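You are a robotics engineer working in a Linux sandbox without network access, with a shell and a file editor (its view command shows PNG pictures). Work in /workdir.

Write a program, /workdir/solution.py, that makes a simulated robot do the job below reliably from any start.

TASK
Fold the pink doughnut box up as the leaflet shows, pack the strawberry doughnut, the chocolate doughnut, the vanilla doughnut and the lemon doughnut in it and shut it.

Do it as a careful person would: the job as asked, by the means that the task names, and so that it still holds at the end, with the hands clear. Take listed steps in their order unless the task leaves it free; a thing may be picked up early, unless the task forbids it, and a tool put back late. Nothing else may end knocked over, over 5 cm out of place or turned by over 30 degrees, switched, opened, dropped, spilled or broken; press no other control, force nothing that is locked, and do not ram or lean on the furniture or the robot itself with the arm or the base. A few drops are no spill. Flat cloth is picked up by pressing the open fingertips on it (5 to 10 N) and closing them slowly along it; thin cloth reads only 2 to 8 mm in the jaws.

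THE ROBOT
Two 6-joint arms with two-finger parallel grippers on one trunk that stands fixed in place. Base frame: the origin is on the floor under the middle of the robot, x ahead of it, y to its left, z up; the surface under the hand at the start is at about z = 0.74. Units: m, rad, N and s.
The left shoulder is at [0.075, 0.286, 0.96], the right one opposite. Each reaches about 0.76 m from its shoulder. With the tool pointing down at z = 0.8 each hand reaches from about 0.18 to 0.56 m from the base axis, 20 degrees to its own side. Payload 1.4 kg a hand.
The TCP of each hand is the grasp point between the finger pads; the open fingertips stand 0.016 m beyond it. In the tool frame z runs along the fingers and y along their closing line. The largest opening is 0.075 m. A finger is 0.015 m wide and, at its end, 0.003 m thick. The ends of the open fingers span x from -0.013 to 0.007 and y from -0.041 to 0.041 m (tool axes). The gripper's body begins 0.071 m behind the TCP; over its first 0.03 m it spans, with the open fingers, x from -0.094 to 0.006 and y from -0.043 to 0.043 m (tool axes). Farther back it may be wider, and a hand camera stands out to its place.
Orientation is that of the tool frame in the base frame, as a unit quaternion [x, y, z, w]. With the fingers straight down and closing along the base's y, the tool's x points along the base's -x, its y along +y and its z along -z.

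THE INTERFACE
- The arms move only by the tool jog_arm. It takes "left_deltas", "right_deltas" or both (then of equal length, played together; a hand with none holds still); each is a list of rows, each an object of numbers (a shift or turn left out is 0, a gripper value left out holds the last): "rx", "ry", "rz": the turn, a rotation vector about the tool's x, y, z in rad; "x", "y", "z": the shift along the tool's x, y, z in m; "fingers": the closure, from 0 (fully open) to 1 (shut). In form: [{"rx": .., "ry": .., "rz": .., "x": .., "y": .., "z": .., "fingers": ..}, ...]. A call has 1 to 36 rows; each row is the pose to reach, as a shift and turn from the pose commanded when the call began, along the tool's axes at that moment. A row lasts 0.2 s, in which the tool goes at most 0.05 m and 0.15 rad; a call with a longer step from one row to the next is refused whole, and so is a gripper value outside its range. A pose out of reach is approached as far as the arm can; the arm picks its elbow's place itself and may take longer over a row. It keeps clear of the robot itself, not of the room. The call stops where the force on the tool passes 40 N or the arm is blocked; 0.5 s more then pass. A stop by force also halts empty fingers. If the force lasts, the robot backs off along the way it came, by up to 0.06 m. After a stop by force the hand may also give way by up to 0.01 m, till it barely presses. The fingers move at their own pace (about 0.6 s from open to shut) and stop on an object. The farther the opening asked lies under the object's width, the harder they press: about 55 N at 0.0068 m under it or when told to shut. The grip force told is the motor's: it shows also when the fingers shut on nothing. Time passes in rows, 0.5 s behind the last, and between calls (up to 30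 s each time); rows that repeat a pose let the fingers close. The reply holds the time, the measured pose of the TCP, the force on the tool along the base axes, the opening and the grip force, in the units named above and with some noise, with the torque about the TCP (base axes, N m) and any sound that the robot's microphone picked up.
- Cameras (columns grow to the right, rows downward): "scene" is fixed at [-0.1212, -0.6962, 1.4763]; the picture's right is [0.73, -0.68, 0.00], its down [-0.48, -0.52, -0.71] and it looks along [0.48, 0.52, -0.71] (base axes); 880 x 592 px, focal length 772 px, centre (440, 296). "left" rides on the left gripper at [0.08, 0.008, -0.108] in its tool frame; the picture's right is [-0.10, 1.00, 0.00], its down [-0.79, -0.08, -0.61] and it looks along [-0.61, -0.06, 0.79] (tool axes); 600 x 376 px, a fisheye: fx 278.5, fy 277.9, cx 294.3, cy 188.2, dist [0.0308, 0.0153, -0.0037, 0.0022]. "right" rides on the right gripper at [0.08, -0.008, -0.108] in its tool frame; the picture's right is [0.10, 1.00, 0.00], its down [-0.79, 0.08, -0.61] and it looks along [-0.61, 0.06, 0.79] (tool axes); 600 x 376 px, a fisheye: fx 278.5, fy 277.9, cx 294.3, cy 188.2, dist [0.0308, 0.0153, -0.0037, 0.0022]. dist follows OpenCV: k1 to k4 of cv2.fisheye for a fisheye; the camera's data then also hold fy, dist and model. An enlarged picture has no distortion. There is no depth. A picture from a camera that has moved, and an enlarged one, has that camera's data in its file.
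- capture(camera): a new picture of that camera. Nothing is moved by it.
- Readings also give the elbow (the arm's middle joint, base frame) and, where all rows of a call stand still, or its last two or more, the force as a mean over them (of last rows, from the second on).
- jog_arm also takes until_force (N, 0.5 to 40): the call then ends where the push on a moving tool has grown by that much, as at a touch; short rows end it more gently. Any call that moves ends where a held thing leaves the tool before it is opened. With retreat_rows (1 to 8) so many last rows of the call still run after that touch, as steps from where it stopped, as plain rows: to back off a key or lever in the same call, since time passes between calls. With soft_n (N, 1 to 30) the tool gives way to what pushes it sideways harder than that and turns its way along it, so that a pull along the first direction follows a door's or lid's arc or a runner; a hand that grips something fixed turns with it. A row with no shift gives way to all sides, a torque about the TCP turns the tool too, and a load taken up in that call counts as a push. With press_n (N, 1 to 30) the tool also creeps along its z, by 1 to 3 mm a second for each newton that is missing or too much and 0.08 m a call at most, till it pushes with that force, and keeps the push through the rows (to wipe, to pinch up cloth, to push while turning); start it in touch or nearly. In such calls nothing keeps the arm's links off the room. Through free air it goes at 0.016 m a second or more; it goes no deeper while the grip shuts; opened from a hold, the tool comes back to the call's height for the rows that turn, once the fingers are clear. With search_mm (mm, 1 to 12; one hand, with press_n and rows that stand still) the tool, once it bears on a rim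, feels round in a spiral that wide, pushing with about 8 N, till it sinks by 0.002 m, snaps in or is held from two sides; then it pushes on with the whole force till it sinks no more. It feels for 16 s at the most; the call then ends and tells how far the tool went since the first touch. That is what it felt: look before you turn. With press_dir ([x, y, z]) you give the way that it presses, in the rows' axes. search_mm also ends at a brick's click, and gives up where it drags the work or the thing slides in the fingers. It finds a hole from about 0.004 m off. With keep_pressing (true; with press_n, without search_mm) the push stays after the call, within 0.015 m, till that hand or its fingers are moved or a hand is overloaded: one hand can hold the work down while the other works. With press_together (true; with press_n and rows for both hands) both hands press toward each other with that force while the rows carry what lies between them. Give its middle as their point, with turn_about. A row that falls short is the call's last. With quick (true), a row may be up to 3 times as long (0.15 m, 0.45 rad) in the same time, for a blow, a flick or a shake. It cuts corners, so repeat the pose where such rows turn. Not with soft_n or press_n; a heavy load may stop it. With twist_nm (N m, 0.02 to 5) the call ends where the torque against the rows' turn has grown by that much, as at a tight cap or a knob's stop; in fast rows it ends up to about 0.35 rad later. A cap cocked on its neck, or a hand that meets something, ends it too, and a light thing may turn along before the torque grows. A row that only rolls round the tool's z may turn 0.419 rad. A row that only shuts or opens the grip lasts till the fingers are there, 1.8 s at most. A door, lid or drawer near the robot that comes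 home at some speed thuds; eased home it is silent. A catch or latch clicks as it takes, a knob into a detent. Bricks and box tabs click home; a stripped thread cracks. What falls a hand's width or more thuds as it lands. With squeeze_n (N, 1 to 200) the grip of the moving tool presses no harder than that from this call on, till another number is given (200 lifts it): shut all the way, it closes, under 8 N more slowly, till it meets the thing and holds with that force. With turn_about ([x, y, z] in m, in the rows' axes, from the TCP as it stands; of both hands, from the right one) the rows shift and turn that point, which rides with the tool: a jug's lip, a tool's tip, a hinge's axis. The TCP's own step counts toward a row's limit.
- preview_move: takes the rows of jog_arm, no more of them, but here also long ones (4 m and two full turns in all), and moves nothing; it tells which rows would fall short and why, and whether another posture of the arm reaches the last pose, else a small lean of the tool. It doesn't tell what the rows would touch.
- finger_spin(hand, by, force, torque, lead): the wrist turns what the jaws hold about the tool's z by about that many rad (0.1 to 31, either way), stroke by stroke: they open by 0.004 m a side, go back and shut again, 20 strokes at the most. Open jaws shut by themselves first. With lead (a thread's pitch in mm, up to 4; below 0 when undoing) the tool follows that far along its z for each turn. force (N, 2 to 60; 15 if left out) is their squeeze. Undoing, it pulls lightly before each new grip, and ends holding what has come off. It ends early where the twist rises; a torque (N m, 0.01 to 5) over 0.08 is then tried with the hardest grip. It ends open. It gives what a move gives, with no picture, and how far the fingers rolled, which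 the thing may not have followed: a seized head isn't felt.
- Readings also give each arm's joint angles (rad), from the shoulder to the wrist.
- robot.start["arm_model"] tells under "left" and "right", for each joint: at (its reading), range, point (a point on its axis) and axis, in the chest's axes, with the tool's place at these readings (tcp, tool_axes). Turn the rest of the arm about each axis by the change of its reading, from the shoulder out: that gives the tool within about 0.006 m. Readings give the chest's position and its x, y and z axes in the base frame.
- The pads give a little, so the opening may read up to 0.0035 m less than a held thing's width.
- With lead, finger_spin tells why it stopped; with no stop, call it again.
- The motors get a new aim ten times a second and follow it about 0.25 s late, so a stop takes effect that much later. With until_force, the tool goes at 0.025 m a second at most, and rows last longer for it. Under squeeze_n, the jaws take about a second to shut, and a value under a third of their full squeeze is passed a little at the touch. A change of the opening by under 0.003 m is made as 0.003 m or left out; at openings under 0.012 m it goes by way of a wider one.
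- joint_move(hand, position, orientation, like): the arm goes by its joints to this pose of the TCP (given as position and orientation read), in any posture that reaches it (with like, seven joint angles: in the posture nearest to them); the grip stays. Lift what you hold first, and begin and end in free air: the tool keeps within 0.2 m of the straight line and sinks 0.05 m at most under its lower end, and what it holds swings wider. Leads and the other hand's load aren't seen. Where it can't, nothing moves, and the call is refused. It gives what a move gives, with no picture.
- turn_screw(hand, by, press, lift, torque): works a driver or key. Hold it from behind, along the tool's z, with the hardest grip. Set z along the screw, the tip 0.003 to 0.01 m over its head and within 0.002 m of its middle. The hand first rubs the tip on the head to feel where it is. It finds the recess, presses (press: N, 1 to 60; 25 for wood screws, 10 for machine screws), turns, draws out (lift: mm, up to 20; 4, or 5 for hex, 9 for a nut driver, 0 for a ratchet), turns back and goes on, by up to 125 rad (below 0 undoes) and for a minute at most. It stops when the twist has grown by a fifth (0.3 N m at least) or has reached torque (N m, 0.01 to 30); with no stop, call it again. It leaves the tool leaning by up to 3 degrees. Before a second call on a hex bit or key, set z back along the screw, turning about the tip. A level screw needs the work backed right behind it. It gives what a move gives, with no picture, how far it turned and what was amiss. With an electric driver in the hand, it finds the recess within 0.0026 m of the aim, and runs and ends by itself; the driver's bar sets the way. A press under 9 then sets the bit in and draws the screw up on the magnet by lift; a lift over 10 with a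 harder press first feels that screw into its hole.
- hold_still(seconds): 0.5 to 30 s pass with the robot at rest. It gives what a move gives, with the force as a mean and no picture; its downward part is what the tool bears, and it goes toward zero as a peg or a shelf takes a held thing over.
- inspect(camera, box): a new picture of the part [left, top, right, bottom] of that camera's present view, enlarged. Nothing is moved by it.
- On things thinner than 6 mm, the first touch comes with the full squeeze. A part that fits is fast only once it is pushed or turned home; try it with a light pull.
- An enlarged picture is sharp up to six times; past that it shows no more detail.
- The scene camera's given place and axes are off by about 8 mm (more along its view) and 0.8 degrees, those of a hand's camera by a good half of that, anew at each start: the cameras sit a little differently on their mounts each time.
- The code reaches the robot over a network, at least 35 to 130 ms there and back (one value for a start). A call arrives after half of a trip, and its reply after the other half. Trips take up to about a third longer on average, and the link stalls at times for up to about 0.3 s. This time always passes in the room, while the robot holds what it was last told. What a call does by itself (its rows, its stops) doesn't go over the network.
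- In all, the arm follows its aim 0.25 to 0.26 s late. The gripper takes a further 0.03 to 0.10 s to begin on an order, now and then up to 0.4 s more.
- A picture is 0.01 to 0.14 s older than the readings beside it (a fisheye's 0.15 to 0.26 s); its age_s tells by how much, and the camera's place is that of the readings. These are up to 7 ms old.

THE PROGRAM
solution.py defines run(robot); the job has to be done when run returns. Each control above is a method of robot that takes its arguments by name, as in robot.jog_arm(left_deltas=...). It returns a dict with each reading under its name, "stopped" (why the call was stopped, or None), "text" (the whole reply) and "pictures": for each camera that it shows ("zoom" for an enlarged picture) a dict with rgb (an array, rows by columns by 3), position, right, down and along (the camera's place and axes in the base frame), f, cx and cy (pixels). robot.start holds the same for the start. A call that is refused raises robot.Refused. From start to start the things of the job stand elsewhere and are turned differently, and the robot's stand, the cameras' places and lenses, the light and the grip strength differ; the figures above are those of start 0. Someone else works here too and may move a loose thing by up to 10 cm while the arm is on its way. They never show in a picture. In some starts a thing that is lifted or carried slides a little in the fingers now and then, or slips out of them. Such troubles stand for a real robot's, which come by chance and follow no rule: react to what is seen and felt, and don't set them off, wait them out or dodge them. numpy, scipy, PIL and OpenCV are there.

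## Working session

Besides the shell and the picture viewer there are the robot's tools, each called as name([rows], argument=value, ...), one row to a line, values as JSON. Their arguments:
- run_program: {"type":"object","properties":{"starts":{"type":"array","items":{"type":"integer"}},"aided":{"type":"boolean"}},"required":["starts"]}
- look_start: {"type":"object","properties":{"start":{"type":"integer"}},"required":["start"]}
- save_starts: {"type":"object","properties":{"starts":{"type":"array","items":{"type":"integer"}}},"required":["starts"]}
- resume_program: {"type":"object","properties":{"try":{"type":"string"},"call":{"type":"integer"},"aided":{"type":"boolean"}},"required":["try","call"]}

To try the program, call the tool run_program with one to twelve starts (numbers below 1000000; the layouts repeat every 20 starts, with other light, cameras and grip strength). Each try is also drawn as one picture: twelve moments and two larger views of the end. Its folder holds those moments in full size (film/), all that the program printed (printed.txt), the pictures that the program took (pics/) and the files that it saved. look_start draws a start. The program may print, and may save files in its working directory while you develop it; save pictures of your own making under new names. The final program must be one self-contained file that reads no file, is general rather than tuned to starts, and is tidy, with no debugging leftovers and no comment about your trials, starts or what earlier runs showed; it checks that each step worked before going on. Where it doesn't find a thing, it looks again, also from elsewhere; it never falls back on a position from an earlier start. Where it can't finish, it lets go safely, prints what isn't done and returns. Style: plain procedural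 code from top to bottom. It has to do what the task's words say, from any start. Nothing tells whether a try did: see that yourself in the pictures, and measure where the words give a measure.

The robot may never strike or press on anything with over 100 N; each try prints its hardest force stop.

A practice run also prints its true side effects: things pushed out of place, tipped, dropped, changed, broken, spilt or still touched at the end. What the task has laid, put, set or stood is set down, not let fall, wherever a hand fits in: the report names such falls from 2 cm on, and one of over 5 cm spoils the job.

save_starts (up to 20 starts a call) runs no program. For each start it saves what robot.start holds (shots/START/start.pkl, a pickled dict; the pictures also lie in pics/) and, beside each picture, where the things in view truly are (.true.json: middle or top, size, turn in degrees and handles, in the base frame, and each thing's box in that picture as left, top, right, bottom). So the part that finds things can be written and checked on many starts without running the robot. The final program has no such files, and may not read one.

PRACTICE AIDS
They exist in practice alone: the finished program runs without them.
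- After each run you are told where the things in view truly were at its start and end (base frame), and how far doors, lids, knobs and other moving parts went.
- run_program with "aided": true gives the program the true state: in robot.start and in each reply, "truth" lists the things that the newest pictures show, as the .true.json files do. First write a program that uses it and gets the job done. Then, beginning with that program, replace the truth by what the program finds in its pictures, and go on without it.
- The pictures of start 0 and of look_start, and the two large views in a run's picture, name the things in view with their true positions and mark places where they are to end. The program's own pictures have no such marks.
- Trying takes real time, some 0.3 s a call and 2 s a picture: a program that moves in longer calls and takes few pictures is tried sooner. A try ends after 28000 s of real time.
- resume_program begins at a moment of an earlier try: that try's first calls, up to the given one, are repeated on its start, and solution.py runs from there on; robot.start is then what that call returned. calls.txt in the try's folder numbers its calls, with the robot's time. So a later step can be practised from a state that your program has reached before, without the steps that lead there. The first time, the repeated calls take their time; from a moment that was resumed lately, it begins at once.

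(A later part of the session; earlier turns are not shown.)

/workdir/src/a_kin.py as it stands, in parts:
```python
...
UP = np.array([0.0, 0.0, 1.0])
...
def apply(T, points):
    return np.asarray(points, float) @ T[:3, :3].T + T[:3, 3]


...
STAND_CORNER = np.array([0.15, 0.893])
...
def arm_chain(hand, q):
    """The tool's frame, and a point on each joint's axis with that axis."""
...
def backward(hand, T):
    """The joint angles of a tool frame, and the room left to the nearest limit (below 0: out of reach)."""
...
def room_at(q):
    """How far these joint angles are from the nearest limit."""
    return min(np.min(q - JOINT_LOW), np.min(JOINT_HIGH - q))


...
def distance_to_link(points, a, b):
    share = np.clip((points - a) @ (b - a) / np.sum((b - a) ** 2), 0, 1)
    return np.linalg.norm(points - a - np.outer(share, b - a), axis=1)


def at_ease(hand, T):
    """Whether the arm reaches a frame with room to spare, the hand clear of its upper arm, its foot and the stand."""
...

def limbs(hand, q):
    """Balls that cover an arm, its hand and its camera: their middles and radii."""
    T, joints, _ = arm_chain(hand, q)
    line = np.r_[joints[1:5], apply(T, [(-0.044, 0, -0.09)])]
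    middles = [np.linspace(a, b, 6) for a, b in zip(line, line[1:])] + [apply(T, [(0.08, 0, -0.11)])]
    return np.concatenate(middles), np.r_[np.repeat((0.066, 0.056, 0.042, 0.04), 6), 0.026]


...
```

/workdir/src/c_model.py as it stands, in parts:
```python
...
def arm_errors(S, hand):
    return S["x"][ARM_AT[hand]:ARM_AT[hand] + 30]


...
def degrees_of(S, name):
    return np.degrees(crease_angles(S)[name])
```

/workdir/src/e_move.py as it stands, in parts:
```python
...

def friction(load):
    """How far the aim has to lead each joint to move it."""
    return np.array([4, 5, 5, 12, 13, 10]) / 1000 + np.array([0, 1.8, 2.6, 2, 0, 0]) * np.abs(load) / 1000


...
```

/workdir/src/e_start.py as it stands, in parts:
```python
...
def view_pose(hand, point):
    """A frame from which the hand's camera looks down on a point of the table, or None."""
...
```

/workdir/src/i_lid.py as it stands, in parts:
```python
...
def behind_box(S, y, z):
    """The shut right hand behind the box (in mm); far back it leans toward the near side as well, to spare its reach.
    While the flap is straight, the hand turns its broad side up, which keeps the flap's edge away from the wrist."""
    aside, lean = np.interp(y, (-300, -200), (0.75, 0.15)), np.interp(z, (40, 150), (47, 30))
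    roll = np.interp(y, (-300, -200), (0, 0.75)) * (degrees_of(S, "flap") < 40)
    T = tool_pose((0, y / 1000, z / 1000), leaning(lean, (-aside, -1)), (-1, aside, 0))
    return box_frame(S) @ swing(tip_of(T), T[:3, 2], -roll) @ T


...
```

```bash
cd /workdir && grep -n "at_ease\|view_pose" src/*.py | cut -c1-170; cat src/f_fold.py src/g_ears.py src/h_front.py
```

```text
src/a_kin.py:139:def at_ease(hand, T):
src/e_start.py:26:def view_pose(hand, point):
src/e_start.py:31:        if at_ease(hand, T):
src/e_start.py:38:    T = view_pose(hand, point)
src/e_start.py:64:        if at_ease(hand, T) and travel(S, hand, T, OPEN if k < 3 else 0.0):
src/i_lid.py:159:            return at_ease("right", T) and arms_apart(left, T)
src/j_pack.py:45:        if at_ease(hand, T) and at_ease(hand, raised(T, CARRY_HEIGHT)):
src/j_pack.py:130:        if view_pose(hand, point) is not None:


# ---------------------------------------------------------------- folding a panel that lies on the table
# A crease keeps only a part of the angle at which it is held for some seconds, so each fold goes well past its mark.

CREASE_TIME, CREASE_TORQUE = 5.0, 0.22


def kept(degrees):
    """The angle to which a crease springs back from this one."""
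    return max(0.0, 0.68 * (degrees - 17))


def panel_length(name):
    """How far the middle of a panel's free edge lies from its crease."""
    return {"side": 0.0474, "inner": 0.0449, "flap": 0.0392}[name.split()[-1]]


def straddle_pose(H, side, inner, width, tilt, height=CARD / 2):
    """Jaws across the crease of frame H, the inner pad's tip so far out from it, the hand's top tilted inward."""
    R = folded(tilt)[:3, :3]
    return H @ tool_pose((inner, 0, height) + R[:, 0] * width / 2, -R[:, 2], (0, side, 0))


def straddle_push(H, down, inward, arm=0.0, lift=0.0):
    """A push down at `arm` inward of the fingertips' middle, one inward, and a torque that folds."""
    return np.r_[-down * UP - inward * H[:3, 0], -(arm * down + lift) * H[:3, 1]]


def about_crease(H, T, degrees):
    return H @ folded(degrees) @ inverse(H) @ T


def best_side(H):
    """Which way along the crease the hand's camera has to stand for the arm to be most at ease."""
    return max((1, -1), key=lambda side: min(backward("right", straddle_pose(H, side, 0, 0.05, tilt))[1]
                                             for tilt in (0, 20, 35)))


def widest_turn(H, T, most, push):
    """How far, up to `most`, the right hand can turn about the crease while it pushes."""
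    for degrees in np.arange(most, 20, -2):
        q, room = backward("right", about_crease(H, T, degrees))
        if room > 0.05 and room_at(q + push_torques("right", q, push) / STIFFNESS) > 0.04:
            return degrees
    return 20.0


def hover_at(S, name):
    """Bring the right hand over a crease and look at it from there."""
    for _ in range(3):
        H = crease_frame(S, name)
        travel(S, "right", straddle_pose(H, best_side(H), -0.02, 0.07, 0, 0.065), 0.07, height=0.065)
        box_may_have_moved(S, 0.003)
        seen = look(S, "right")
        compare(S, 'hover')  #dev
        if not seen:
            look(S, "scene")
        elif np.linalg.norm(crease_frame(S, name)[:3, 3] - H[:3, 3]) < 0.015:
            return True
    return False


def land(S, T, width):
    """Set the right hand's fingertips down lightly."""
    return (glide(S, "right", shifted(T, 0.012 * UP), width)
            and follow(S, "right", between(true_tool(S, "right"), T, 2) + [T], pushes=[0 * UP, 0 * UP, -5 * UP]))


def bite(S, name, most):
    """Press one fingertip into the crease, close the other on the panel's edge, and turn both about the crease."""
    H, angle = crease_frame(S, name), degrees_of(S, name)
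    side, flat = best_side(H), angle < 6
    edge = apply(folded(angle), (panel_length(name), 0, -CARD / 2))[0]
    inner, tilt, share = (0.001, -3.6, 0.7) if flat else (-0.001, -2.0, 1.0)
    width = edge - inner
    if not (land(S, straddle_pose(H, side, inner - 0.008, width + 0.012, 0.85 * tilt), width + 0.012)
            and follow(S, "right", [straddle_pose(H, side, inner - 0.002, width, tilt)] * 3,
                       (width + 0.006, width), pushes=[-5 * UP] * 3, rest=0)):
        return withdraw(S, "right")
    middle = tip_of(inverse(H) @ true_tool(S, "right"))[0]
    H = H @ frame(p=(middle + S["width"]["right"] / 2 - edge - 0.001, 0, 0))
    T = straddle_pose(H, side, inner, width, tilt)
    pressing = [straddle_push(H, down, inward, share * width / 2) for down, inward in ((12, 0), (28, 0), (28, 6))]
    if follow(S, "right", [T] * 6, [width] * 4 + [width - 0.004], pushes=pressing + pressing[-1:] * 3, rest=0):
        trace(S, 'shut', name)  #dev
        turns = np.linspace(0, widest_turn(H, T, most, -20 * UP), 7)[1:]
        pushes = [straddle_push(H, 28 - d / 5, 6 - d / 8, width / 2 * np.cos(np.radians(d)), CREASE_TORQUE) for d in turns]
        if follow(S, "right", [about_crease(H, T, d) for d in turns], pushes=pushes, rest=0):
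            trace(S, 'turned %.0f' % turns[-1], name)  #dev
            wait(S, CREASE_TIME - 1)
            trace(S, 'held', name)  #dev
        expect_crease(S, name, kept(angle + turns[-1]), 10)
    withdraw(S, "right", width + np.array([-0.004, -0.004, 0.003, 0.009, 0.015]))


def raise_edge(S, name, degrees, most=44):
    """Bite till the panel stays at least so far up."""
    for _ in range(7):
        if not hover_at(S, name):
            return False
        if degrees_of(S, name) >= degrees:
            return True
        bite(S, name, most)
    return False


def clamp(S, name):
    """Close the jaws on the faces of a panel that stands part way up, well clear of its crease."""
    H, angle = crease_frame(S, name), degrees_of(S, name)
    side, tilt = best_side(H), -np.clip(54 - angle, 0, 18)
    poses, widths = [], []
    for degrees, play in [(angle, 0.009)] + [(d, 0.0) for d in np.linspace(angle, 90 + tilt, 4)]:
        inner, edge = apply(folded(degrees), [(0.02, 0, CARD / 2), (panel_length(name), 0, -CARD / 2)])
        widths.append((edge - inner) @ folded(tilt)[:3, 0] + 2 * play)
        poses.append(straddle_pose(H, side, inner[0] - play, widths[-1], tilt, inner[2]))
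    done = (glide(S, "right", poses[0] @ frame(p=(0, 0, -0.03)), widths[0], rest=0) and glide(S, "right", poses[0])
            and follow(S, "right", poses[1:], widths[1:-1] + [0.0], rest=4))
    trace(S, 'clamped', name)  #dev
    return done and 0.0012 < S["width"]["right"] < 0.005


def note_held_box(S, name):
    """The upright panel lies between the jaws: move the estimate of the box there."""
    H = crease_frame(S, name)
    T = inverse(H) @ true_tool(S, "right")
    tip = tip_of(T)
    S["x"][BOX_AT:BOX_AT + 2] += (tip[0] - tip[2] * T[0, 2] / T[2, 2]) * H[:2, 0]
    box_may_have_moved(S, 0.003)


def sliding(T, end):
    """Frames that lead slowly from T to the end."""
    v = untwist(inverse(T) @ end)
    return between(T, end, int(max(np.linalg.norm(v[:3]) / 0.012, np.linalg.norm(v[3:]) / 0.04)) + 2)


def note_box_moved(S, motion):
    B = motion @ box_frame(S)
    S["x"][BOX_AT:BOX_AT + 3] = B[0, 3], B[1, 3], np.arctan2(B[1, 0], B[0, 0])
    box_may_have_moved(S, 0.004)


def drag_box(S, goal):
    """Slide the box, held by a side, to this place and turn."""
    T = true_tool(S, "right")
    poses = sliding(T, on_table(*goal) @ inverse(box_frame(S)) @ T)
    follow(S, "right", poses, pushes=[-3 * UP] * len(poses), rest=4)
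    note_box_moved(S, true_tool(S, "right") @ inverse(T))


def overfold_side(S, name):
    """Turn the held side far inward, let its crease set, and let go of it upright."""
    def tilt():
        return np.degrees(np.arcsin(true_tool(S, "right")[:3, 2] @ H[:3, 0]))

    H = crease_frame(S, name)
    held = inverse(H) @ true_tool(S, "right")
    T = straddle_pose(H, np.sign(held[1, 0]), -CARD / 2, CARD, 0, np.clip(tip_of(held)[2], 0.017, 0.025))
    push = straddle_push(H, 3, 0, lift=CREASE_TORQUE)
    turns = np.linspace(tilt(), widest_turn(H, T, 53, push), 11)
    if follow(S, "right", [about_crease(H, T, d) for d in turns], pushes=[push] * 11):
        trace(S, 'over %.0f' % turns[-1], name)  #dev
        wait(S, CREASE_TIME + 2)
    expect_crease(S, name, kept(88 + tilt()), 6)
    follow(S, "right", [about_crease(H, T, d) for d in np.linspace(0.9 * tilt(), -4, 9)])
    follow(S, "right", [true_tool(S, "right")] * 2, (0.01, 0.02), rest=0)
    withdraw(S, "right")


def fold_side(S, name, goal):
    """Fold a side up, and use it as the handle by which the box is brought to the goal."""
    for attempt in range(5):
        if not raise_edge(S, name, 33):
            return False
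        if degrees_of(S, name) > 76 - 2 * attempt:
            return True
        if clamp(S, name):
            note_held_box(S, name)
            drag_box(S, goal)
            overfold_side(S, name)
        else:
            expect_crease(S, name, degrees_of(S, name) + 5, 10)
            withdraw(S, "right", 0.05)
    return False


def fold_sides(S):
    """Fold both sides up, and bring the blank square before the robot and clear of the tray."""
    x = np.clip(S["x"][BOX_AT], 0.35, 0.37)
    goal = (x, min(-0.18, S["tray"][:, 1].min() - 0.234), 0.0)
    return all(fold_side(S, name, goal) for name in ("near side", "far side")[::1 if x >= 0.355 else -1])


# ---------------------------------------------------------------- holding the box down, and folding the ears

def leaning(degrees, toward):
    """The fingers' direction when the hand's top leans so far toward this level direction."""
    return -np.cos(np.radians(degrees)) * UP - np.sin(np.radians(degrees)) * unit(np.r_[toward[:2], 0.0])


def hold_down(S, hand, T, width, force):
    """Press the fingertips on the card, and leave them so."""
    return (travel(S, hand, shifted(T, 0.02 * UP), width)
            and follow(S, hand, between(true_tool(S, hand), T, 3) + [T] * 2,
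                       pushes=[-share * force * UP for share in (0, 0, 0.3, 0.7, 1)]))


def end_grip(S, name, side, degrees):
    """Jaws on an ear's faces from above; the hand's camera stands beyond its end (side 1) or its crease (-1)."""
    F = crease_frame(S, name, degrees)
    down = -np.sign(F[2, 1])
    return F @ tool_pose((0.037 + 0.01 * side, -0.003 * down, 0), (0, down, 0), (side, 0, 0))


def roll_ear(S, name, side):
    """Take an ear from above, turn it far inward, let its crease set, and let go of it square to its side."""
    turns = np.linspace(degrees_of(S, name), 154, 21)
    T = end_grip(S, name, side, turns[0])
    if (glide(S, "right", T @ frame(p=(0, 0, -0.025)), rest=0) and glide(S, "right", T, rest=1)
            and follow(S, "right", [T] * 2, PINCH) and S["width"]["right"] > 0.0012):
        trace(S, 'gripped', name)  #dev
        if follow(S, "right", [end_grip(S, name, side, d) for d in turns]):
            trace(S, 'rolled', name)  #dev
            wait(S, CREASE_TIME)
            follow(S, "right", [end_grip(S, name, side, d) for d in np.linspace(turns[-1], 90, 9)], rest=0)
        expect_crease(S, name, 88, 8)
    follow(S, "right", [true_tool(S, "right")] * 2, 0.016, rest=0)
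    withdraw(S, "right", distance=0.045)


def fold_ear(S, name):
    """Roll an ear till it is seen to stay in."""
    for _ in range(5):
        now = degrees_of(S, name)
        side = max((1, -1), key=lambda side: min(backward("right", end_grip(S, name, side, d))[1]
                                                 for d in np.linspace(now, 154, 12)))
        travel(S, "right", shifted(end_grip(S, name, side, now), 0.04 * UP), 0.024, height=0.075)
        box_may_have_moved(S, 0.002)
        expect_crease(S, name, now, 8)
        seen = look(S, "right", name)
        compare(S, name)  #dev
        if not seen:
            look(S, "scene", name)
        elif degrees_of(S, name) > 76:
            return True
        else:
            roll_ear(S, name, side)
    return False


def fold_ears(S):
    """Fold the four ears in, while the left hand holds the blank by its front end."""
    park(S, "right", 0.1)
    calibrate_arm(S, "left", S["x"][BOX_AT:BOX_AT + 2] + (0, 0.08))
    for side, x in (("far", -0.07), ("near", 0.04)):
        T = box_frame(S) @ tool_pose((x, 0.178, CARD), leaning(42, (0, 1)), (-1, 0, 0))
        if not (hold_down(S, "left", T, 0.0, 12) and fold_ear(S, side + " back ear") and fold_ear(S, side + " front ear")):
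            return False
        travel(S, "right", shifted(end_grip(S, "near back ear", -1, 0), 0.04 * UP), 0.024, height=0.075)
        withdraw(S, "left")
    return park(S, "left", 0.1)


# ---------------------------------------------------------------- the front wall

# The left hand's way over the front wall: its inner fingertip's y and z and its opening in mm, and its lean in degrees.
SWEEP = np.array([(206, 4, 0, 40), (186, 4, 0, 40), (184, 17, 0, 40), (179, 35, 0, 40), (168, 52, 0, 40),
                  (153, 65, 0, 40), (137, 74, 10, 40), (120, 80, 22, 40), (101, 84, 35, 40), (84, 83, 47, 40),
                  (73, 76, 55, 40), (66, 66, 56, 40), (62, 55, 53, 32)], float)
# And on down, astride the wall, with the downward push in N.
CATCH = np.array([(63, 43, 46, 24, 6), (65, 31, 39, 17, 9), (68, 21, 34, 12, 12), (75, 15, 26, 10, 12)], float)
DESCENT = np.array([(76, 8, 24, 0, 13), (78, 4, 22, 0, 15), (83, 4, 16, 0, 11), (86, 4, 12.5, 0, 8)], float)


def front_pose(S, y, z, width, lean):
    """The left hand across the front wall (in mm): it leans outward or, to leave room, toward the near side."""
    T = tool_pose((0.004, y / 1000, z / 1000), leaning(lean, (0, 1)), (-1, 0, 0), (0, 0, 0))
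    corner = np.array([0.005, -np.sign(T[1, 1]) * width / 2000, TIP])
    return box_frame(S) @ T @ frame(turn((0, -1, 0), np.radians(30 * (1 - lean / 40)))) @ frame(p=-corner)


def halved(stations):
    """The stations after the first, with one more between each two."""
    steps = np.arange(0.5, len(stations) - 0.9, 0.5)
    return np.column_stack([np.interp(steps, range(len(stations)), column) for column in stations.T])


def push_down_astride(S, stations):
    for *station, down in stations:
        if not follow(S, "left", [front_pose(S, *station)] * 2, station[2] / 1000, [-down * UP] * 2):
            return False
        ftrace(S, '%d %d' % tuple(station[:2]))  #dev
    return True


def sweep_front(S):
    """Lift the front wall by its lip, curl its inner wall over the ears, and end astride both."""
    if not travel(S, "left", front_pose(S, 206, 35, 0, 40), 0.0):
        return False
    box_may_have_moved(S, 0.002)
    look(S, "left")
    compare(S, 'front')  #dev
    stations = halved(SWEEP)
    if not (glide(S, "left", front_pose(S, *SWEEP[0]))
            and lead(S, "left", [front_pose(S, *station) for station in stations], stations[:, 2] / 1000)
            and push_down_astride(S, CATCH)):
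        return False
    for name, degrees, doubt in (("front", 90.5, 1), ("top", 30, 12), ("inner", 120, 6),
                                 ("near side", 86, 2), ("far side", 86, 2)):
        expect_crease(S, name, degrees, doubt)
    return True


def draw_box(S, goal):
    """Slide the box by its front wall to this place and turn, and go down astride that wall."""
    start, poses = S["x"][BOX_AT:BOX_AT + 3].copy(), []
    height = 1000 * (tip_of(true_tool(S, "left"))[2] - TABLE)
    for share in np.r_[np.linspace(0, 1, 9), 1]:
        S["x"][BOX_AT:BOX_AT + 3] = start + share * (goal - start)
        poses.append(front_pose(S, 78, height, 20, 10 * (1 - share)))
    S["push"]["left"] = -3 * UP
    lead(S, "left", poses, 0.02, most=8)
    ftrace(S, 'drawn')  #dev
    return push_down_astride(S, DESCENT) and tip_of(true_tool(S, "left"))[2] < TABLE + 0.015


def press_tabs(S):
    """Press on the front wall's top with the right hand, the left one setting the inner wall, till both tabs click."""
    def pose(y, z):
        return box_frame(S) @ tool_pose((0.062, y, z), leaning(24, (1, -1)), (-0.5, -1, 0), (-0.003, 0, TIP))

    S["clicks"] = 0
    expect_crease(S, "top", 50, 10)
    box_may_have_moved(S, 0.007)
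    travel(S, "right", pose(0.03, 0.075), 0.0, height=0.07)
    for y in (0.09, 0.092, 0.088, 0.094, 0.09):
        glide(S, "right", pose(0.088, 0.075))
        box_may_have_moved(S, 0.002)
        look(S, "right")
        compare(S, 'press')  #dev
        glide(S, "right", pose(y, 0.063))
        settle(S, "right", pose(y, 0.061))
        if follow(S, "right", [pose(y, 0.052)] * 8, pushes=-np.outer((3, 6, 10, 15, 20, 24, 27, 27), UP)):
            print(tip(S, 'right'), S['reply']['right_wrist_force'], end=' '); angles(S)  #dev
            for width in (0.006, 0.0125, 0.006, 0.016):
                if S["clicks"] < 2:
                    play(S, {"left": [S["aim"]["left"]] * 4}, {"left": width})
                    angles(S, width)  #dev
            if S["clicks"] >= 2:
                play(S, {"left": [S["aim"]["left"]] * 20}, {"left": 0.02})
                angles(S, 'pressed on')  #dev
        withdraw(S, "right", distance=0.025)
        expect_crease(S, "top", 75, 8)
        expect_crease(S, "inner", 103, 8)
        if S["clicks"] >= 2:
            break
    travel(S, "right", pose(-0.05, 0.1), height=0.07)
    return S["clicks"] >= 2


def fold_front(S):
    """Raise the front wall, roll its top and inner wall in, and lock their tabs; the left hand stays on that wall."""
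    def over_floor(x, z):
        return box_frame(S) @ tool_pose((x, -0.05, z), leaning(25, (0, -1)), (0, -1, 0))

    if not (raise_edge(S, "inner", 12, 30) and hold_down(S, "right", over_floor(0, CARD), 0.07, 22) and sweep_front(S)):
        return False
    withdraw(S, "right")
    travel(S, "right", over_floor(0.03, 0.08), 0.0, height=0.07)
    if not (draw_box(S, np.array([0.35, min(-0.12, S["tray"][:, 1].min() - 0.135), 0.0])) and press_tabs(S)):
        return False
    for name, degrees, doubt in (("front", 90.3, 0.2), ("top", 78, 2), ("inner", 102, 2),
                                 ("near side", 89, 0.5), ("far side", 89, 0.5)):
        expect_crease(S, name, degrees, doubt)
    return True
```

```bash
cd /workdir && python3 - <<'E'
import re
def sub(path, a, b, n=1):
    s = open(path).read(); assert s.count(a) >= 1, (path, a); open(path, 'w').write(s.replace(a, b) if n == 0 else s.replace(a, b, n))
s = open('src/a_kin.py').read()
i, j = s.index('def at_ease('), s.index('def limbs(')
open('src/a_kin.py', 'w').write(s[:i] + s[j:])
sub('src/e_move.py', 'def friction(load):', '''def at_ease(S, hand, T):
    """Whether the arm reaches a frame with room to spare, the hand clear of its upper arm, its foot and the stand."""
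    q, room = backward(hand, T)
    q = q - arm_errors(S, hand)[:6]
    if room < 0.05 or room_at(q) < 0.06:
        return False
    aimed, joints, _ = arm_chain(hand, q)
    points = apply(aimed, [(0.08, 0, -0.108), *product((-0.094, 0.006), (-0.043, 0.043), (-0.071, -0.1))])
    camera = np.arange(len(points)) == 0
    return bool(np.all(distance_to_link(points, joints[1], joints[2]) > 0.092)
                and np.all(distance_to_link(points, joints[0] - 0.1 * UP, joints[0]) > 0.092 + 0.023 * camera)
                and np.all(np.linalg.norm(np.maximum(points[:, ::2] - STAND_CORNER, 0), axis=1) > 0.03 + 0.02 * camera))


def friction(load):''')
for f in ('e_start', 'i_lid', 'j_pack'):
    s = open('src/%s.py' % f).read()
    s = s.replace('at_ease(', 'at_ease(S, ').replace('view_pose(hand', 'view_pose(S, hand')
    open('src/%s.py' % f, 'w').write(s)
sub('src/i_lid.py', '''    While the flap is straight, the hand turns its broad side up, which keeps the flap's edge away from the wrist."""''',
    '''    Close to the box it turns its broad side up, as a ramp that keeps the lid's edge away from the wrist."""''')
sub('src/i_lid.py', ''' * (degrees_of(S, "flap") < 40)''', '')
E
sed -n 1,400p src/d_see.py
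```

```text
# ---------------------------------------------------------------- seeing the box

def project(picture, points):
    """Pixels of points that are given in the camera's frame."""
    x, y, z = points[..., 0], points[..., 1], points[..., 2]
    if picture.get("model") == "fisheye":
        r = np.hypot(x, y) + 1e-12
        t = np.arctan2(r, z)
        scale = t * np.polyval(np.r_[picture["dist"][::-1], 1.0], np.minimum(t, 1.5) ** 2) / r
    else:
        scale = 1 / np.maximum(z, 1e-3)
    return np.stack([picture["cx"] - 0.5 + picture["f"] * scale * x,
                     picture["cy"] - 0.5 + picture.get("fy", picture["f"]) * scale * y], axis=-1)


def rays(picture, pixels):
    """The directions of these pixels in the camera's frame."""
    focal = picture["f"], picture.get("fy", picture["f"])
    flat = (pixels + 0.5 - (picture["cx"], picture["cy"])) / focal
    r = np.linalg.norm(flat, axis=-1, keepdims=True) + 1e-12
    t = np.arctan(r)
    if picture.get("model") == "fisheye":
        for _ in range(5):
            t = r / np.polyval(np.r_[picture["dist"][::-1], 1.0], t ** 2)
    return np.concatenate([np.sin(t) * flat / r, np.cos(t)], axis=-1)


def sample(image, pixels):
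    """The image's values at these pixels, and zero outside."""
    pixels = np.clip(pixels, -100, 3000).astype(np.float32)
    flat = pixels.reshape(len(pixels), -1, 2)
    return cv2.remap(image, flat[..., 0], flat[..., 1], cv2.INTER_LINEAR).reshape(pixels.shape[:-1])


def sides_of(outline):
    """The outward normals of a convex outline's sides, and how far out they lie."""
    edges = np.roll(outline, -1, axis=0) - outline
    normals = np.c_[edges[:, 1], -edges[:, 0]] / np.linalg.norm(edges, axis=1)[:, None]
    return normals, np.sum(outline * normals, axis=1)


def inside_outline(outline, points):
    normals, offsets = sides_of(outline)
    return np.all(points[..., :2] @ normals.T < offsets, axis=-1)


def is_cut(point, normal):
    """Whether the blank ends at this point of a piece's outline."""
    return not any(inside_outline(outline, point + 0.0002 * normal) for _, outline in PIECES)


def make_rim():
    """Points along the borders of both faces of each piece: panel, flat place, direction."""
    rim = []
    for name, outline in PIECES + [("floor", slot[::-1]) for slot in SLOTS]:
        for a, b in zip(outline, np.roll(outline, -1, axis=0)):
            count = int(np.linalg.norm(b - a) / 0.004)
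            rim += [np.r_[list(PANELS).index(name), a + (b - a) * (k + 0.5) / count, z, unit(b - a), 0]
                    for k in range(count) for z in (0, CARD)]
    rim = np.array(rim)
    return rim[:, 0].astype(int), rim[:, 1:4], rim[:, 4:7]


def make_slab(outline):
    """The planes that bound a piece of card: normals, offsets, and which of them are cut edges."""
    normals, offsets = sides_of(outline)
    middles = (outline + np.roll(outline, -1, axis=0)) / 2
    return (np.r_[np.c_[normals, 0 * offsets], [UP, -UP]], np.r_[offsets, CARD, 0],
            np.array([is_cut(p, normal) for p, normal in zip(middles, normals)] + [False] * 2))


RIM_PANEL, RIM_POINT, RIM_WAY = make_rim()
SLABS = [(name, *make_slab(outline)) for name, outline in PIECES]
CARRIES = np.eye(len(PANELS), dtype=bool)
for _child, _panel in enumerate(PANELS.values()):
    if _panel["parent"]:
        CARRIES[:, _child] |= CARRIES[:, list(PANELS).index(_panel["parent"])]


def cast_rays(frames, eye, points):
    """From the eye through the points: the share of the way to the first card met, and whether it shows pink."""
    share, pink = np.full(len(points), np.inf), np.zeros(len(points), bool)
    for name, normals, offsets, cut in SLABS:
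        start, way = apply(inverse(frames[name]), eye), (points - eye) @ frames[name][:3, :3]
        slope = way @ normals.T + 1e-12
        t = (offsets - normals @ start) / slope
        enter = np.where(slope < 0, t, 0.0)
        near = enter.max(axis=1)
        meets = (near > 0) & (near < np.minimum(share, np.where(slope > 0, t, np.inf).min(axis=1)))
        shows = ~cut[enter.argmax(axis=1)]
        if name == "floor":
            for slot in SLOTS:
                shows &= ~inside_outline(slot, start + near[:, None] * way)
        share[meets], pink[meets] = near[meets], shows[meets]
    return share, pink


def visible_rim(angles, eye, focal):
    """The rim points at which, seen from the eye, pink ends: their indices, and the way across to the other side."""
    frames = panel_frames(angles)
    F = np.array(list(frames.values()))[RIM_PANEL]
    point = np.einsum("nij,nj->ni", F[:, :3, :3], RIM_POINT) + F[:, :3, 3]
    distance = np.linalg.norm(eye - point, axis=1)
    across = np.cross(np.einsum("nij,nj->ni", F[:, :3, :3], RIM_WAY), (eye - point) / distance[:, None])
    size = np.linalg.norm(across, axis=1)
    chosen = np.flatnonzero((cast_rays(frames, eye, point)[0] > 1 - 0.0005 / distance) & (size > 0.25))
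    point, across = point[chosen], across[chosen] / size[chosen, None]
    strip = np.maximum(0.002, 2.4 * distance[chosen, None] / focal)
    a, b, c, d = (cast_rays(frames, eye, point + offset * across)[1] for offset in (-strip, -0.0005, 0.0005, strip))
    edge = (a == b) & (b != c) & (c == d)
    return chosen[edge], (across * np.where(a, 1, -1)[:, None])[edge]


def pinkness(picture):
    """How pink each pixel is, where the dark robot doesn't hide the view, and how bright each pixel is."""
    rgb = picture["rgb"].astype(np.float32)
    pink = cv2.GaussianBlur((rgb[..., 0] + rgb[..., 2]) / 2 - rgb[..., 1], (0, 0), 0.6)
    bright = cv2.GaussianBlur(rgb.max(axis=2), (0, 0), 1.0)
    card = np.median(bright[pink >= np.percentile(pink, 97)])
    dark = cv2.morphologyEx(np.uint8(bright < 0.42 * card), cv2.MORPH_OPEN, np.ones((7, 7)))
    seen = cv2.erode(1 - dark, np.ones((9, 9)), borderValue=0)
    return pink / np.percentile(pink, 97), seen.astype(np.float32), bright / card


def camera_model(S, camera, picture):
    """A function that gives the camera's true frame for an estimate."""
    if camera == "scene":
        return lambda x: camera_frame(picture) @ twist(x[SCENE_AT:SCENE_AT + 6])
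    q = S["q"][camera]
    load, lead = load_and_lead(S, camera)

    def true_frame(x):
        errors = x[ARM_AT[camera]:ARM_AT[camera] + 30]
        return forward(camera, q + joint_errors(errors, load, lead)) @ S["mount"][camera] @ twist(errors[6:12])
    return true_frame


def fit_box(S, camera, picture, reach=12):
    """Update the estimate by the card's edges in a picture; counts each panel's rim points: found, and in view."""
    pink, seen, _ = pinkness(picture)
    true_frame = camera_model(S, camera, picture)
    size = len(S["x"])
    shake = np.r_[[0.0005] * 3, [0.002] * 3] * (0.1 if camera == "scene" else 1.0)
    prior = np.linalg.inv(np.block([[S["P"], np.zeros((size, 6))], [np.zeros((6, size)), np.diag(shake ** 2)]]))
    guess = np.r_[S["x"], np.zeros(6)]
    x = guess.copy()
    own = range(SCENE_AT, SCENE_AT + 6) if camera == "scene" else range(ARM_AT[camera], ARM_AT[camera] + 30)
    placing = np.r_[own, BOX_AT:BOX_AT + 3, size:size + 6]

    def view(x):
        return inverse(true_frame(x) @ twist(x[size:])) @ on_table(*x[BOX_AT:BOX_AT + 3])

    for radius in [r for r in (40, 28, 18, 12, 8, 5, 3, 3) if r <= reach]:
        V = view(x)
        angles = dict(zip(CREASES, x[CREASE_AT:size]))
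        rim, across = visible_rim(angles, inverse(V)[:3, 3], picture["f"])
        panel, frames = RIM_PANEL[rim], V @ np.array(list(panel_frames(angles).values()))
        R = frames[panel, :3, :3]
        points = np.einsum("nij,nj->ni", R, RIM_POINT[rim]) + frames[panel, :3, 3]
        pixels = project(picture, points)
        slope = np.stack([project(picture, points + 1e-5 * e) - pixels for e in np.eye(3)], axis=-1) / 1e-5
        along = np.einsum("nij,njk,nk->ni", slope, R, RIM_WAY[rim])
        out = np.c_[along[:, 1], -along[:, 0]] / np.linalg.norm(along, axis=1)[:, None]
        out *= np.sign(np.einsum("ni,nij,nj->n", out, slope, across @ V[:3, :3].T))[:, None]
        steps = np.arange(-radius - 2, radius + 2.1, 0.5)
        line = pixels[:, None] + steps[None, :, None] * out[:, None]
        values, clear = sample(pink, line), sample(seen, line)
        fall = (values[:, :-4] - values[:, 4:]) * (clear[:, 2:-2] > 0.9)
        fall = (fall[:, :-2] + fall[:, 1:-1] + fall[:, 2:]) / 3
        steps = steps[3:-3]
        best = np.clip(np.argmax(fall * np.exp(-0.5 * (steps / radius) ** 2), axis=1), 1, len(steps) - 2)
        a, b, c = (fall[np.arange(len(best)), best + k] for k in (-1, 0, 1))
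        miss = steps[best] + np.clip(0.25 * (a - c) / np.minimum(a - 2 * b + c, -1e-6), -0.5, 0.5)
        shown = (clear[:, clear.shape[1] // 2] > 0.9) & (np.hypot(points[:, 0], points[:, 1]) < 2.2 * points[:, 2])
        inside = values[np.arange(len(best)), np.maximum(best - 1, 0)]
        found = shown & (inside > 0.2) & (b > 0.09 + 0.12 * inside)
        pull = np.einsum("ni,nij->nj", out, slope)
        J = np.zeros((len(points), size + 6))
        shifts = np.array([untwist(view(x + 1e-6 * np.eye(size + 6)[k]) @ inverse(V)) / 1e-6 for k in placing])
        J[:, placing] = np.c_[pull, np.cross(points, pull)] @ shifts.T
        for k, name in enumerate(CREASES):
            F = frames[k + 1]
            moves = np.cross(F[:3, :3] @ PANELS[name]["axis"], points - apply(F, PANELS[name]["point"]))
            J[:, CREASE_AT + k] = np.sum(pull * moves, axis=1) * CARRIES[k + 1, panel]
        step = np.zeros(size + 6)
        for scale in (radius, radius / 2, radius / 4, radius / 6, radius / 6):
            weight = found / (1 + ((miss - J @ step) / max(scale, 0.7)) ** 2) ** 2
            noise = max(0.7, scale) ** 2
            H = prior + J.T @ (J * weight[:, None]) / noise
            step = np.linalg.solve(H, J.T @ (weight * miss) / noise - prior @ (x - guess))
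        x += step
    S["x"], S["P"] = x[:size], np.linalg.inv(H)[:size, :size]
    found &= np.abs(miss - J @ step) < 1.4
    S["dbg"] = (pixels, found, shown, panel)  #dev
    return np.array([np.bincount(panel[chosen], minlength=len(PANELS)) for chosen in (found, shown)])


def share_found(counts, name="floor", least=30):
    """The share of the rim points in view that were found, on a panel and all that it carries."""
    found, shown = counts @ CARRIES[list(PANELS).index(name)]
    return found / max(shown, least)


def agreement(S, camera, picture):
    """How much of what the estimate expects to be pink is so, less how much of it isn't."""
    pink, seen, bright = (image[::3, ::3].ravel() for image in pinkness(picture))
    rows, columns = picture["rgb"].shape[:2]
    pixels = np.stack(np.meshgrid(np.arange(0, columns, 3), np.arange(0, rows, 3)), axis=-1).reshape(-1, 2)
    V = inverse(box_frame(S)) @ camera_model(S, camera, picture)(S["x"])
    expected = cast_rays(panel_frames(crease_angles(S)), V[:3, 3], apply(V, rays(picture, pixels)))[1]
    return np.sum(expected * seen * np.clip(pink / np.maximum(bright, 0.3) - 0.55, -0.25, 0.25))


def search_box(S, camera, picture, span, turns):
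    """The place and turn, around the expected ones, at which the card's outline fits a picture best."""
    pink, seen, _ = pinkness(picture)
    pink = cv2.GaussianBlur(np.clip(pink, 0, 1), (0, 0), 1.5)
    back = inverse(camera_model(S, camera, picture)(S["x"]))
    rim, across = visible_rim(crease_angles(S), inverse(back @ box_frame(S))[:3, 3], picture["f"])
    F = np.array(list(panel_frames(crease_angles(S)).values()))[RIM_PANEL[rim]]
    points = np.einsum("nij,nj->ni", F[:, :3, :3], RIM_POINT[rim]) + F[:, :3, 3]
    pairs = np.array([points - 0.008 * across, points + 0.008 * across])[:, ::len(rim) // 120 + 1]
    steps = np.arange(-span, span + 0.001, 0.008)
    shifts = np.stack(np.meshgrid(steps, steps, [0.0]), axis=-1).reshape(-1, 3)
    x, y, yaw = S["x"][BOX_AT:BOX_AT + 3]
    best = (-np.inf,)
    for angle in yaw + np.arange(-turns, turns + 0.01, 0.05):
        pixels = project(picture, apply(back, apply(on_table(x, y, angle), pairs) + shifts[:, None, None]))
        values, clear = sample(pink, pixels), sample(seen, pixels).min(axis=1)
        scores = np.sum(clear * (values[:, 0] - values[:, 1] - 0.25), axis=1)
        best = max(best, (scores.max(), *(shifts[scores.argmax(), :2] + (x, y)), angle))
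    return best[1:]


def take(S, camera):
    return S["robot"].capture(camera=camera)["pictures"][camera]


def best_fit(S, camera, picture, guesses):
    """Fit the picture from each guess, an estimate with its covariance, and keep the fit that agrees best."""
    fits = []
    for x, P in guesses:
        S["x"], S["P"] = x.copy(), P.copy()
        counts = fit_box(S, camera, picture, 28)
        fits.append((agreement(S, camera, picture), counts, S["x"], S["P"]))
    counts, S["x"], S["P"] = max(fits, key=lambda fit: fit[0])[1:]
    return counts


def other_angles(S, x, P, name):
    """Guesses that differ in the angle of one crease."""
    for degrees in range(0, 150, 10 if name in ("back", "lid") else 20):
        S["x"], S["P"] = x.copy(), P.copy()
        expect_crease(S, name, degrees, 12)
        yield S["x"], S["P"]


def look(S, camera, *panels, picture=None, reach=12):
    """Update the estimate by a picture, searching where it doesn't fit; tells if the box and these panels showed."""
    picture = picture or take(S, camera)
    x, P = S["x"].copy(), S["P"].copy()
    for attempt in ("near", "wide", "search"):
        if attempt == "wide":
            box_may_have_moved(S, 0.008)
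        if attempt == "search":
            for k, (value, doubt) in enumerate(zip(search_box(S, camera, picture, 0.12, 0.5), (0.01, 0.01, 0.05))):
                expect(S, BOX_AT + k, value, doubt)
        guess = S["x"].copy(), S["P"].copy()
        counts = fit_box(S, camera, picture, reach if attempt == "near" else 28)
        for name in panels:
            if share_found(counts, name, 8) < 0.7:
                counts = best_fit(S, camera, picture, [guess] + list(other_angles(S, *guess, name)))
                guess[0][CREASE_AT:] = S["x"][CREASE_AT:]
                attempt += ' ' + name  #dev
        S["share"] = '%s %.2f' % (attempt, share_found(counts)) + ''.join(' %d/%d' % tuple(counts @ CARRIES[list(PANELS).index(n)]) for n in panels)  #dev
        if share_found(counts) > 0.55:
            return all(share_found(counts, name, 8) > 0.5 for name in panels)
        S["x"], S["P"] = x.copy(), P.copy()
    return False


def fit_fingertips(S, hand):
    """Update the camera's mount by where the open or shut fingertips show."""
    picture = S["robot"].inspect(camera=hand, box=[200, 90, 400, 230])["pictures"]["zoom"]
    bright = picture["rgb"].max(axis=2)
    dark = cv2.morphologyEx(np.uint8(bright < 0.55 * np.median(bright[:280])), cv2.MORPH_OPEN, np.ones((5, 5)))
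    labels = cv2.connectedComponents(dark)[1]
    half = S["width"][hand] / 2 + 0.002
    at = ARM_AT[hand] + 6
    for y in ((-half, half) if half > 0.005 else (0.0,)):
        def pixel(mount):
            return project(picture, apply(inverse(S["mount"][hand] @ twist(mount)), (0.005, y, TIP)))
        mount = S["x"][at:at + 6]
        guess = pixel(mount)
        rows, columns = np.nonzero(np.isin(labels, np.setdiff1d(labels[-1], [0])))
        near = (np.abs(columns - guess[0]) < 60) & (np.abs(rows - guess[1]) < 70)
        if near.sum() < 200:
            return False
        top = rows[near].min()
        miss = np.array([columns[near & (rows < top + 6)].mean(), top]) - guess
        J = np.zeros((2, len(S["x"])))
        J[:, at:at + 6] = np.column_stack([(pixel(mount + 1e-6 * e) - guess) / 1e-6 for e in np.eye(6)])
        spread = J @ S["P"] @ J.T + 1.5 ** 2 * np.eye(2)
        if miss @ np.linalg.solve(spread, miss) > 25:
            return False
        gain = S["P"] @ J.T @ np.linalg.inv(spread)
        S["x"], S["P"] = S["x"] + gain @ miss, S["P"] - gain @ spread @ gain.T
    return True
```

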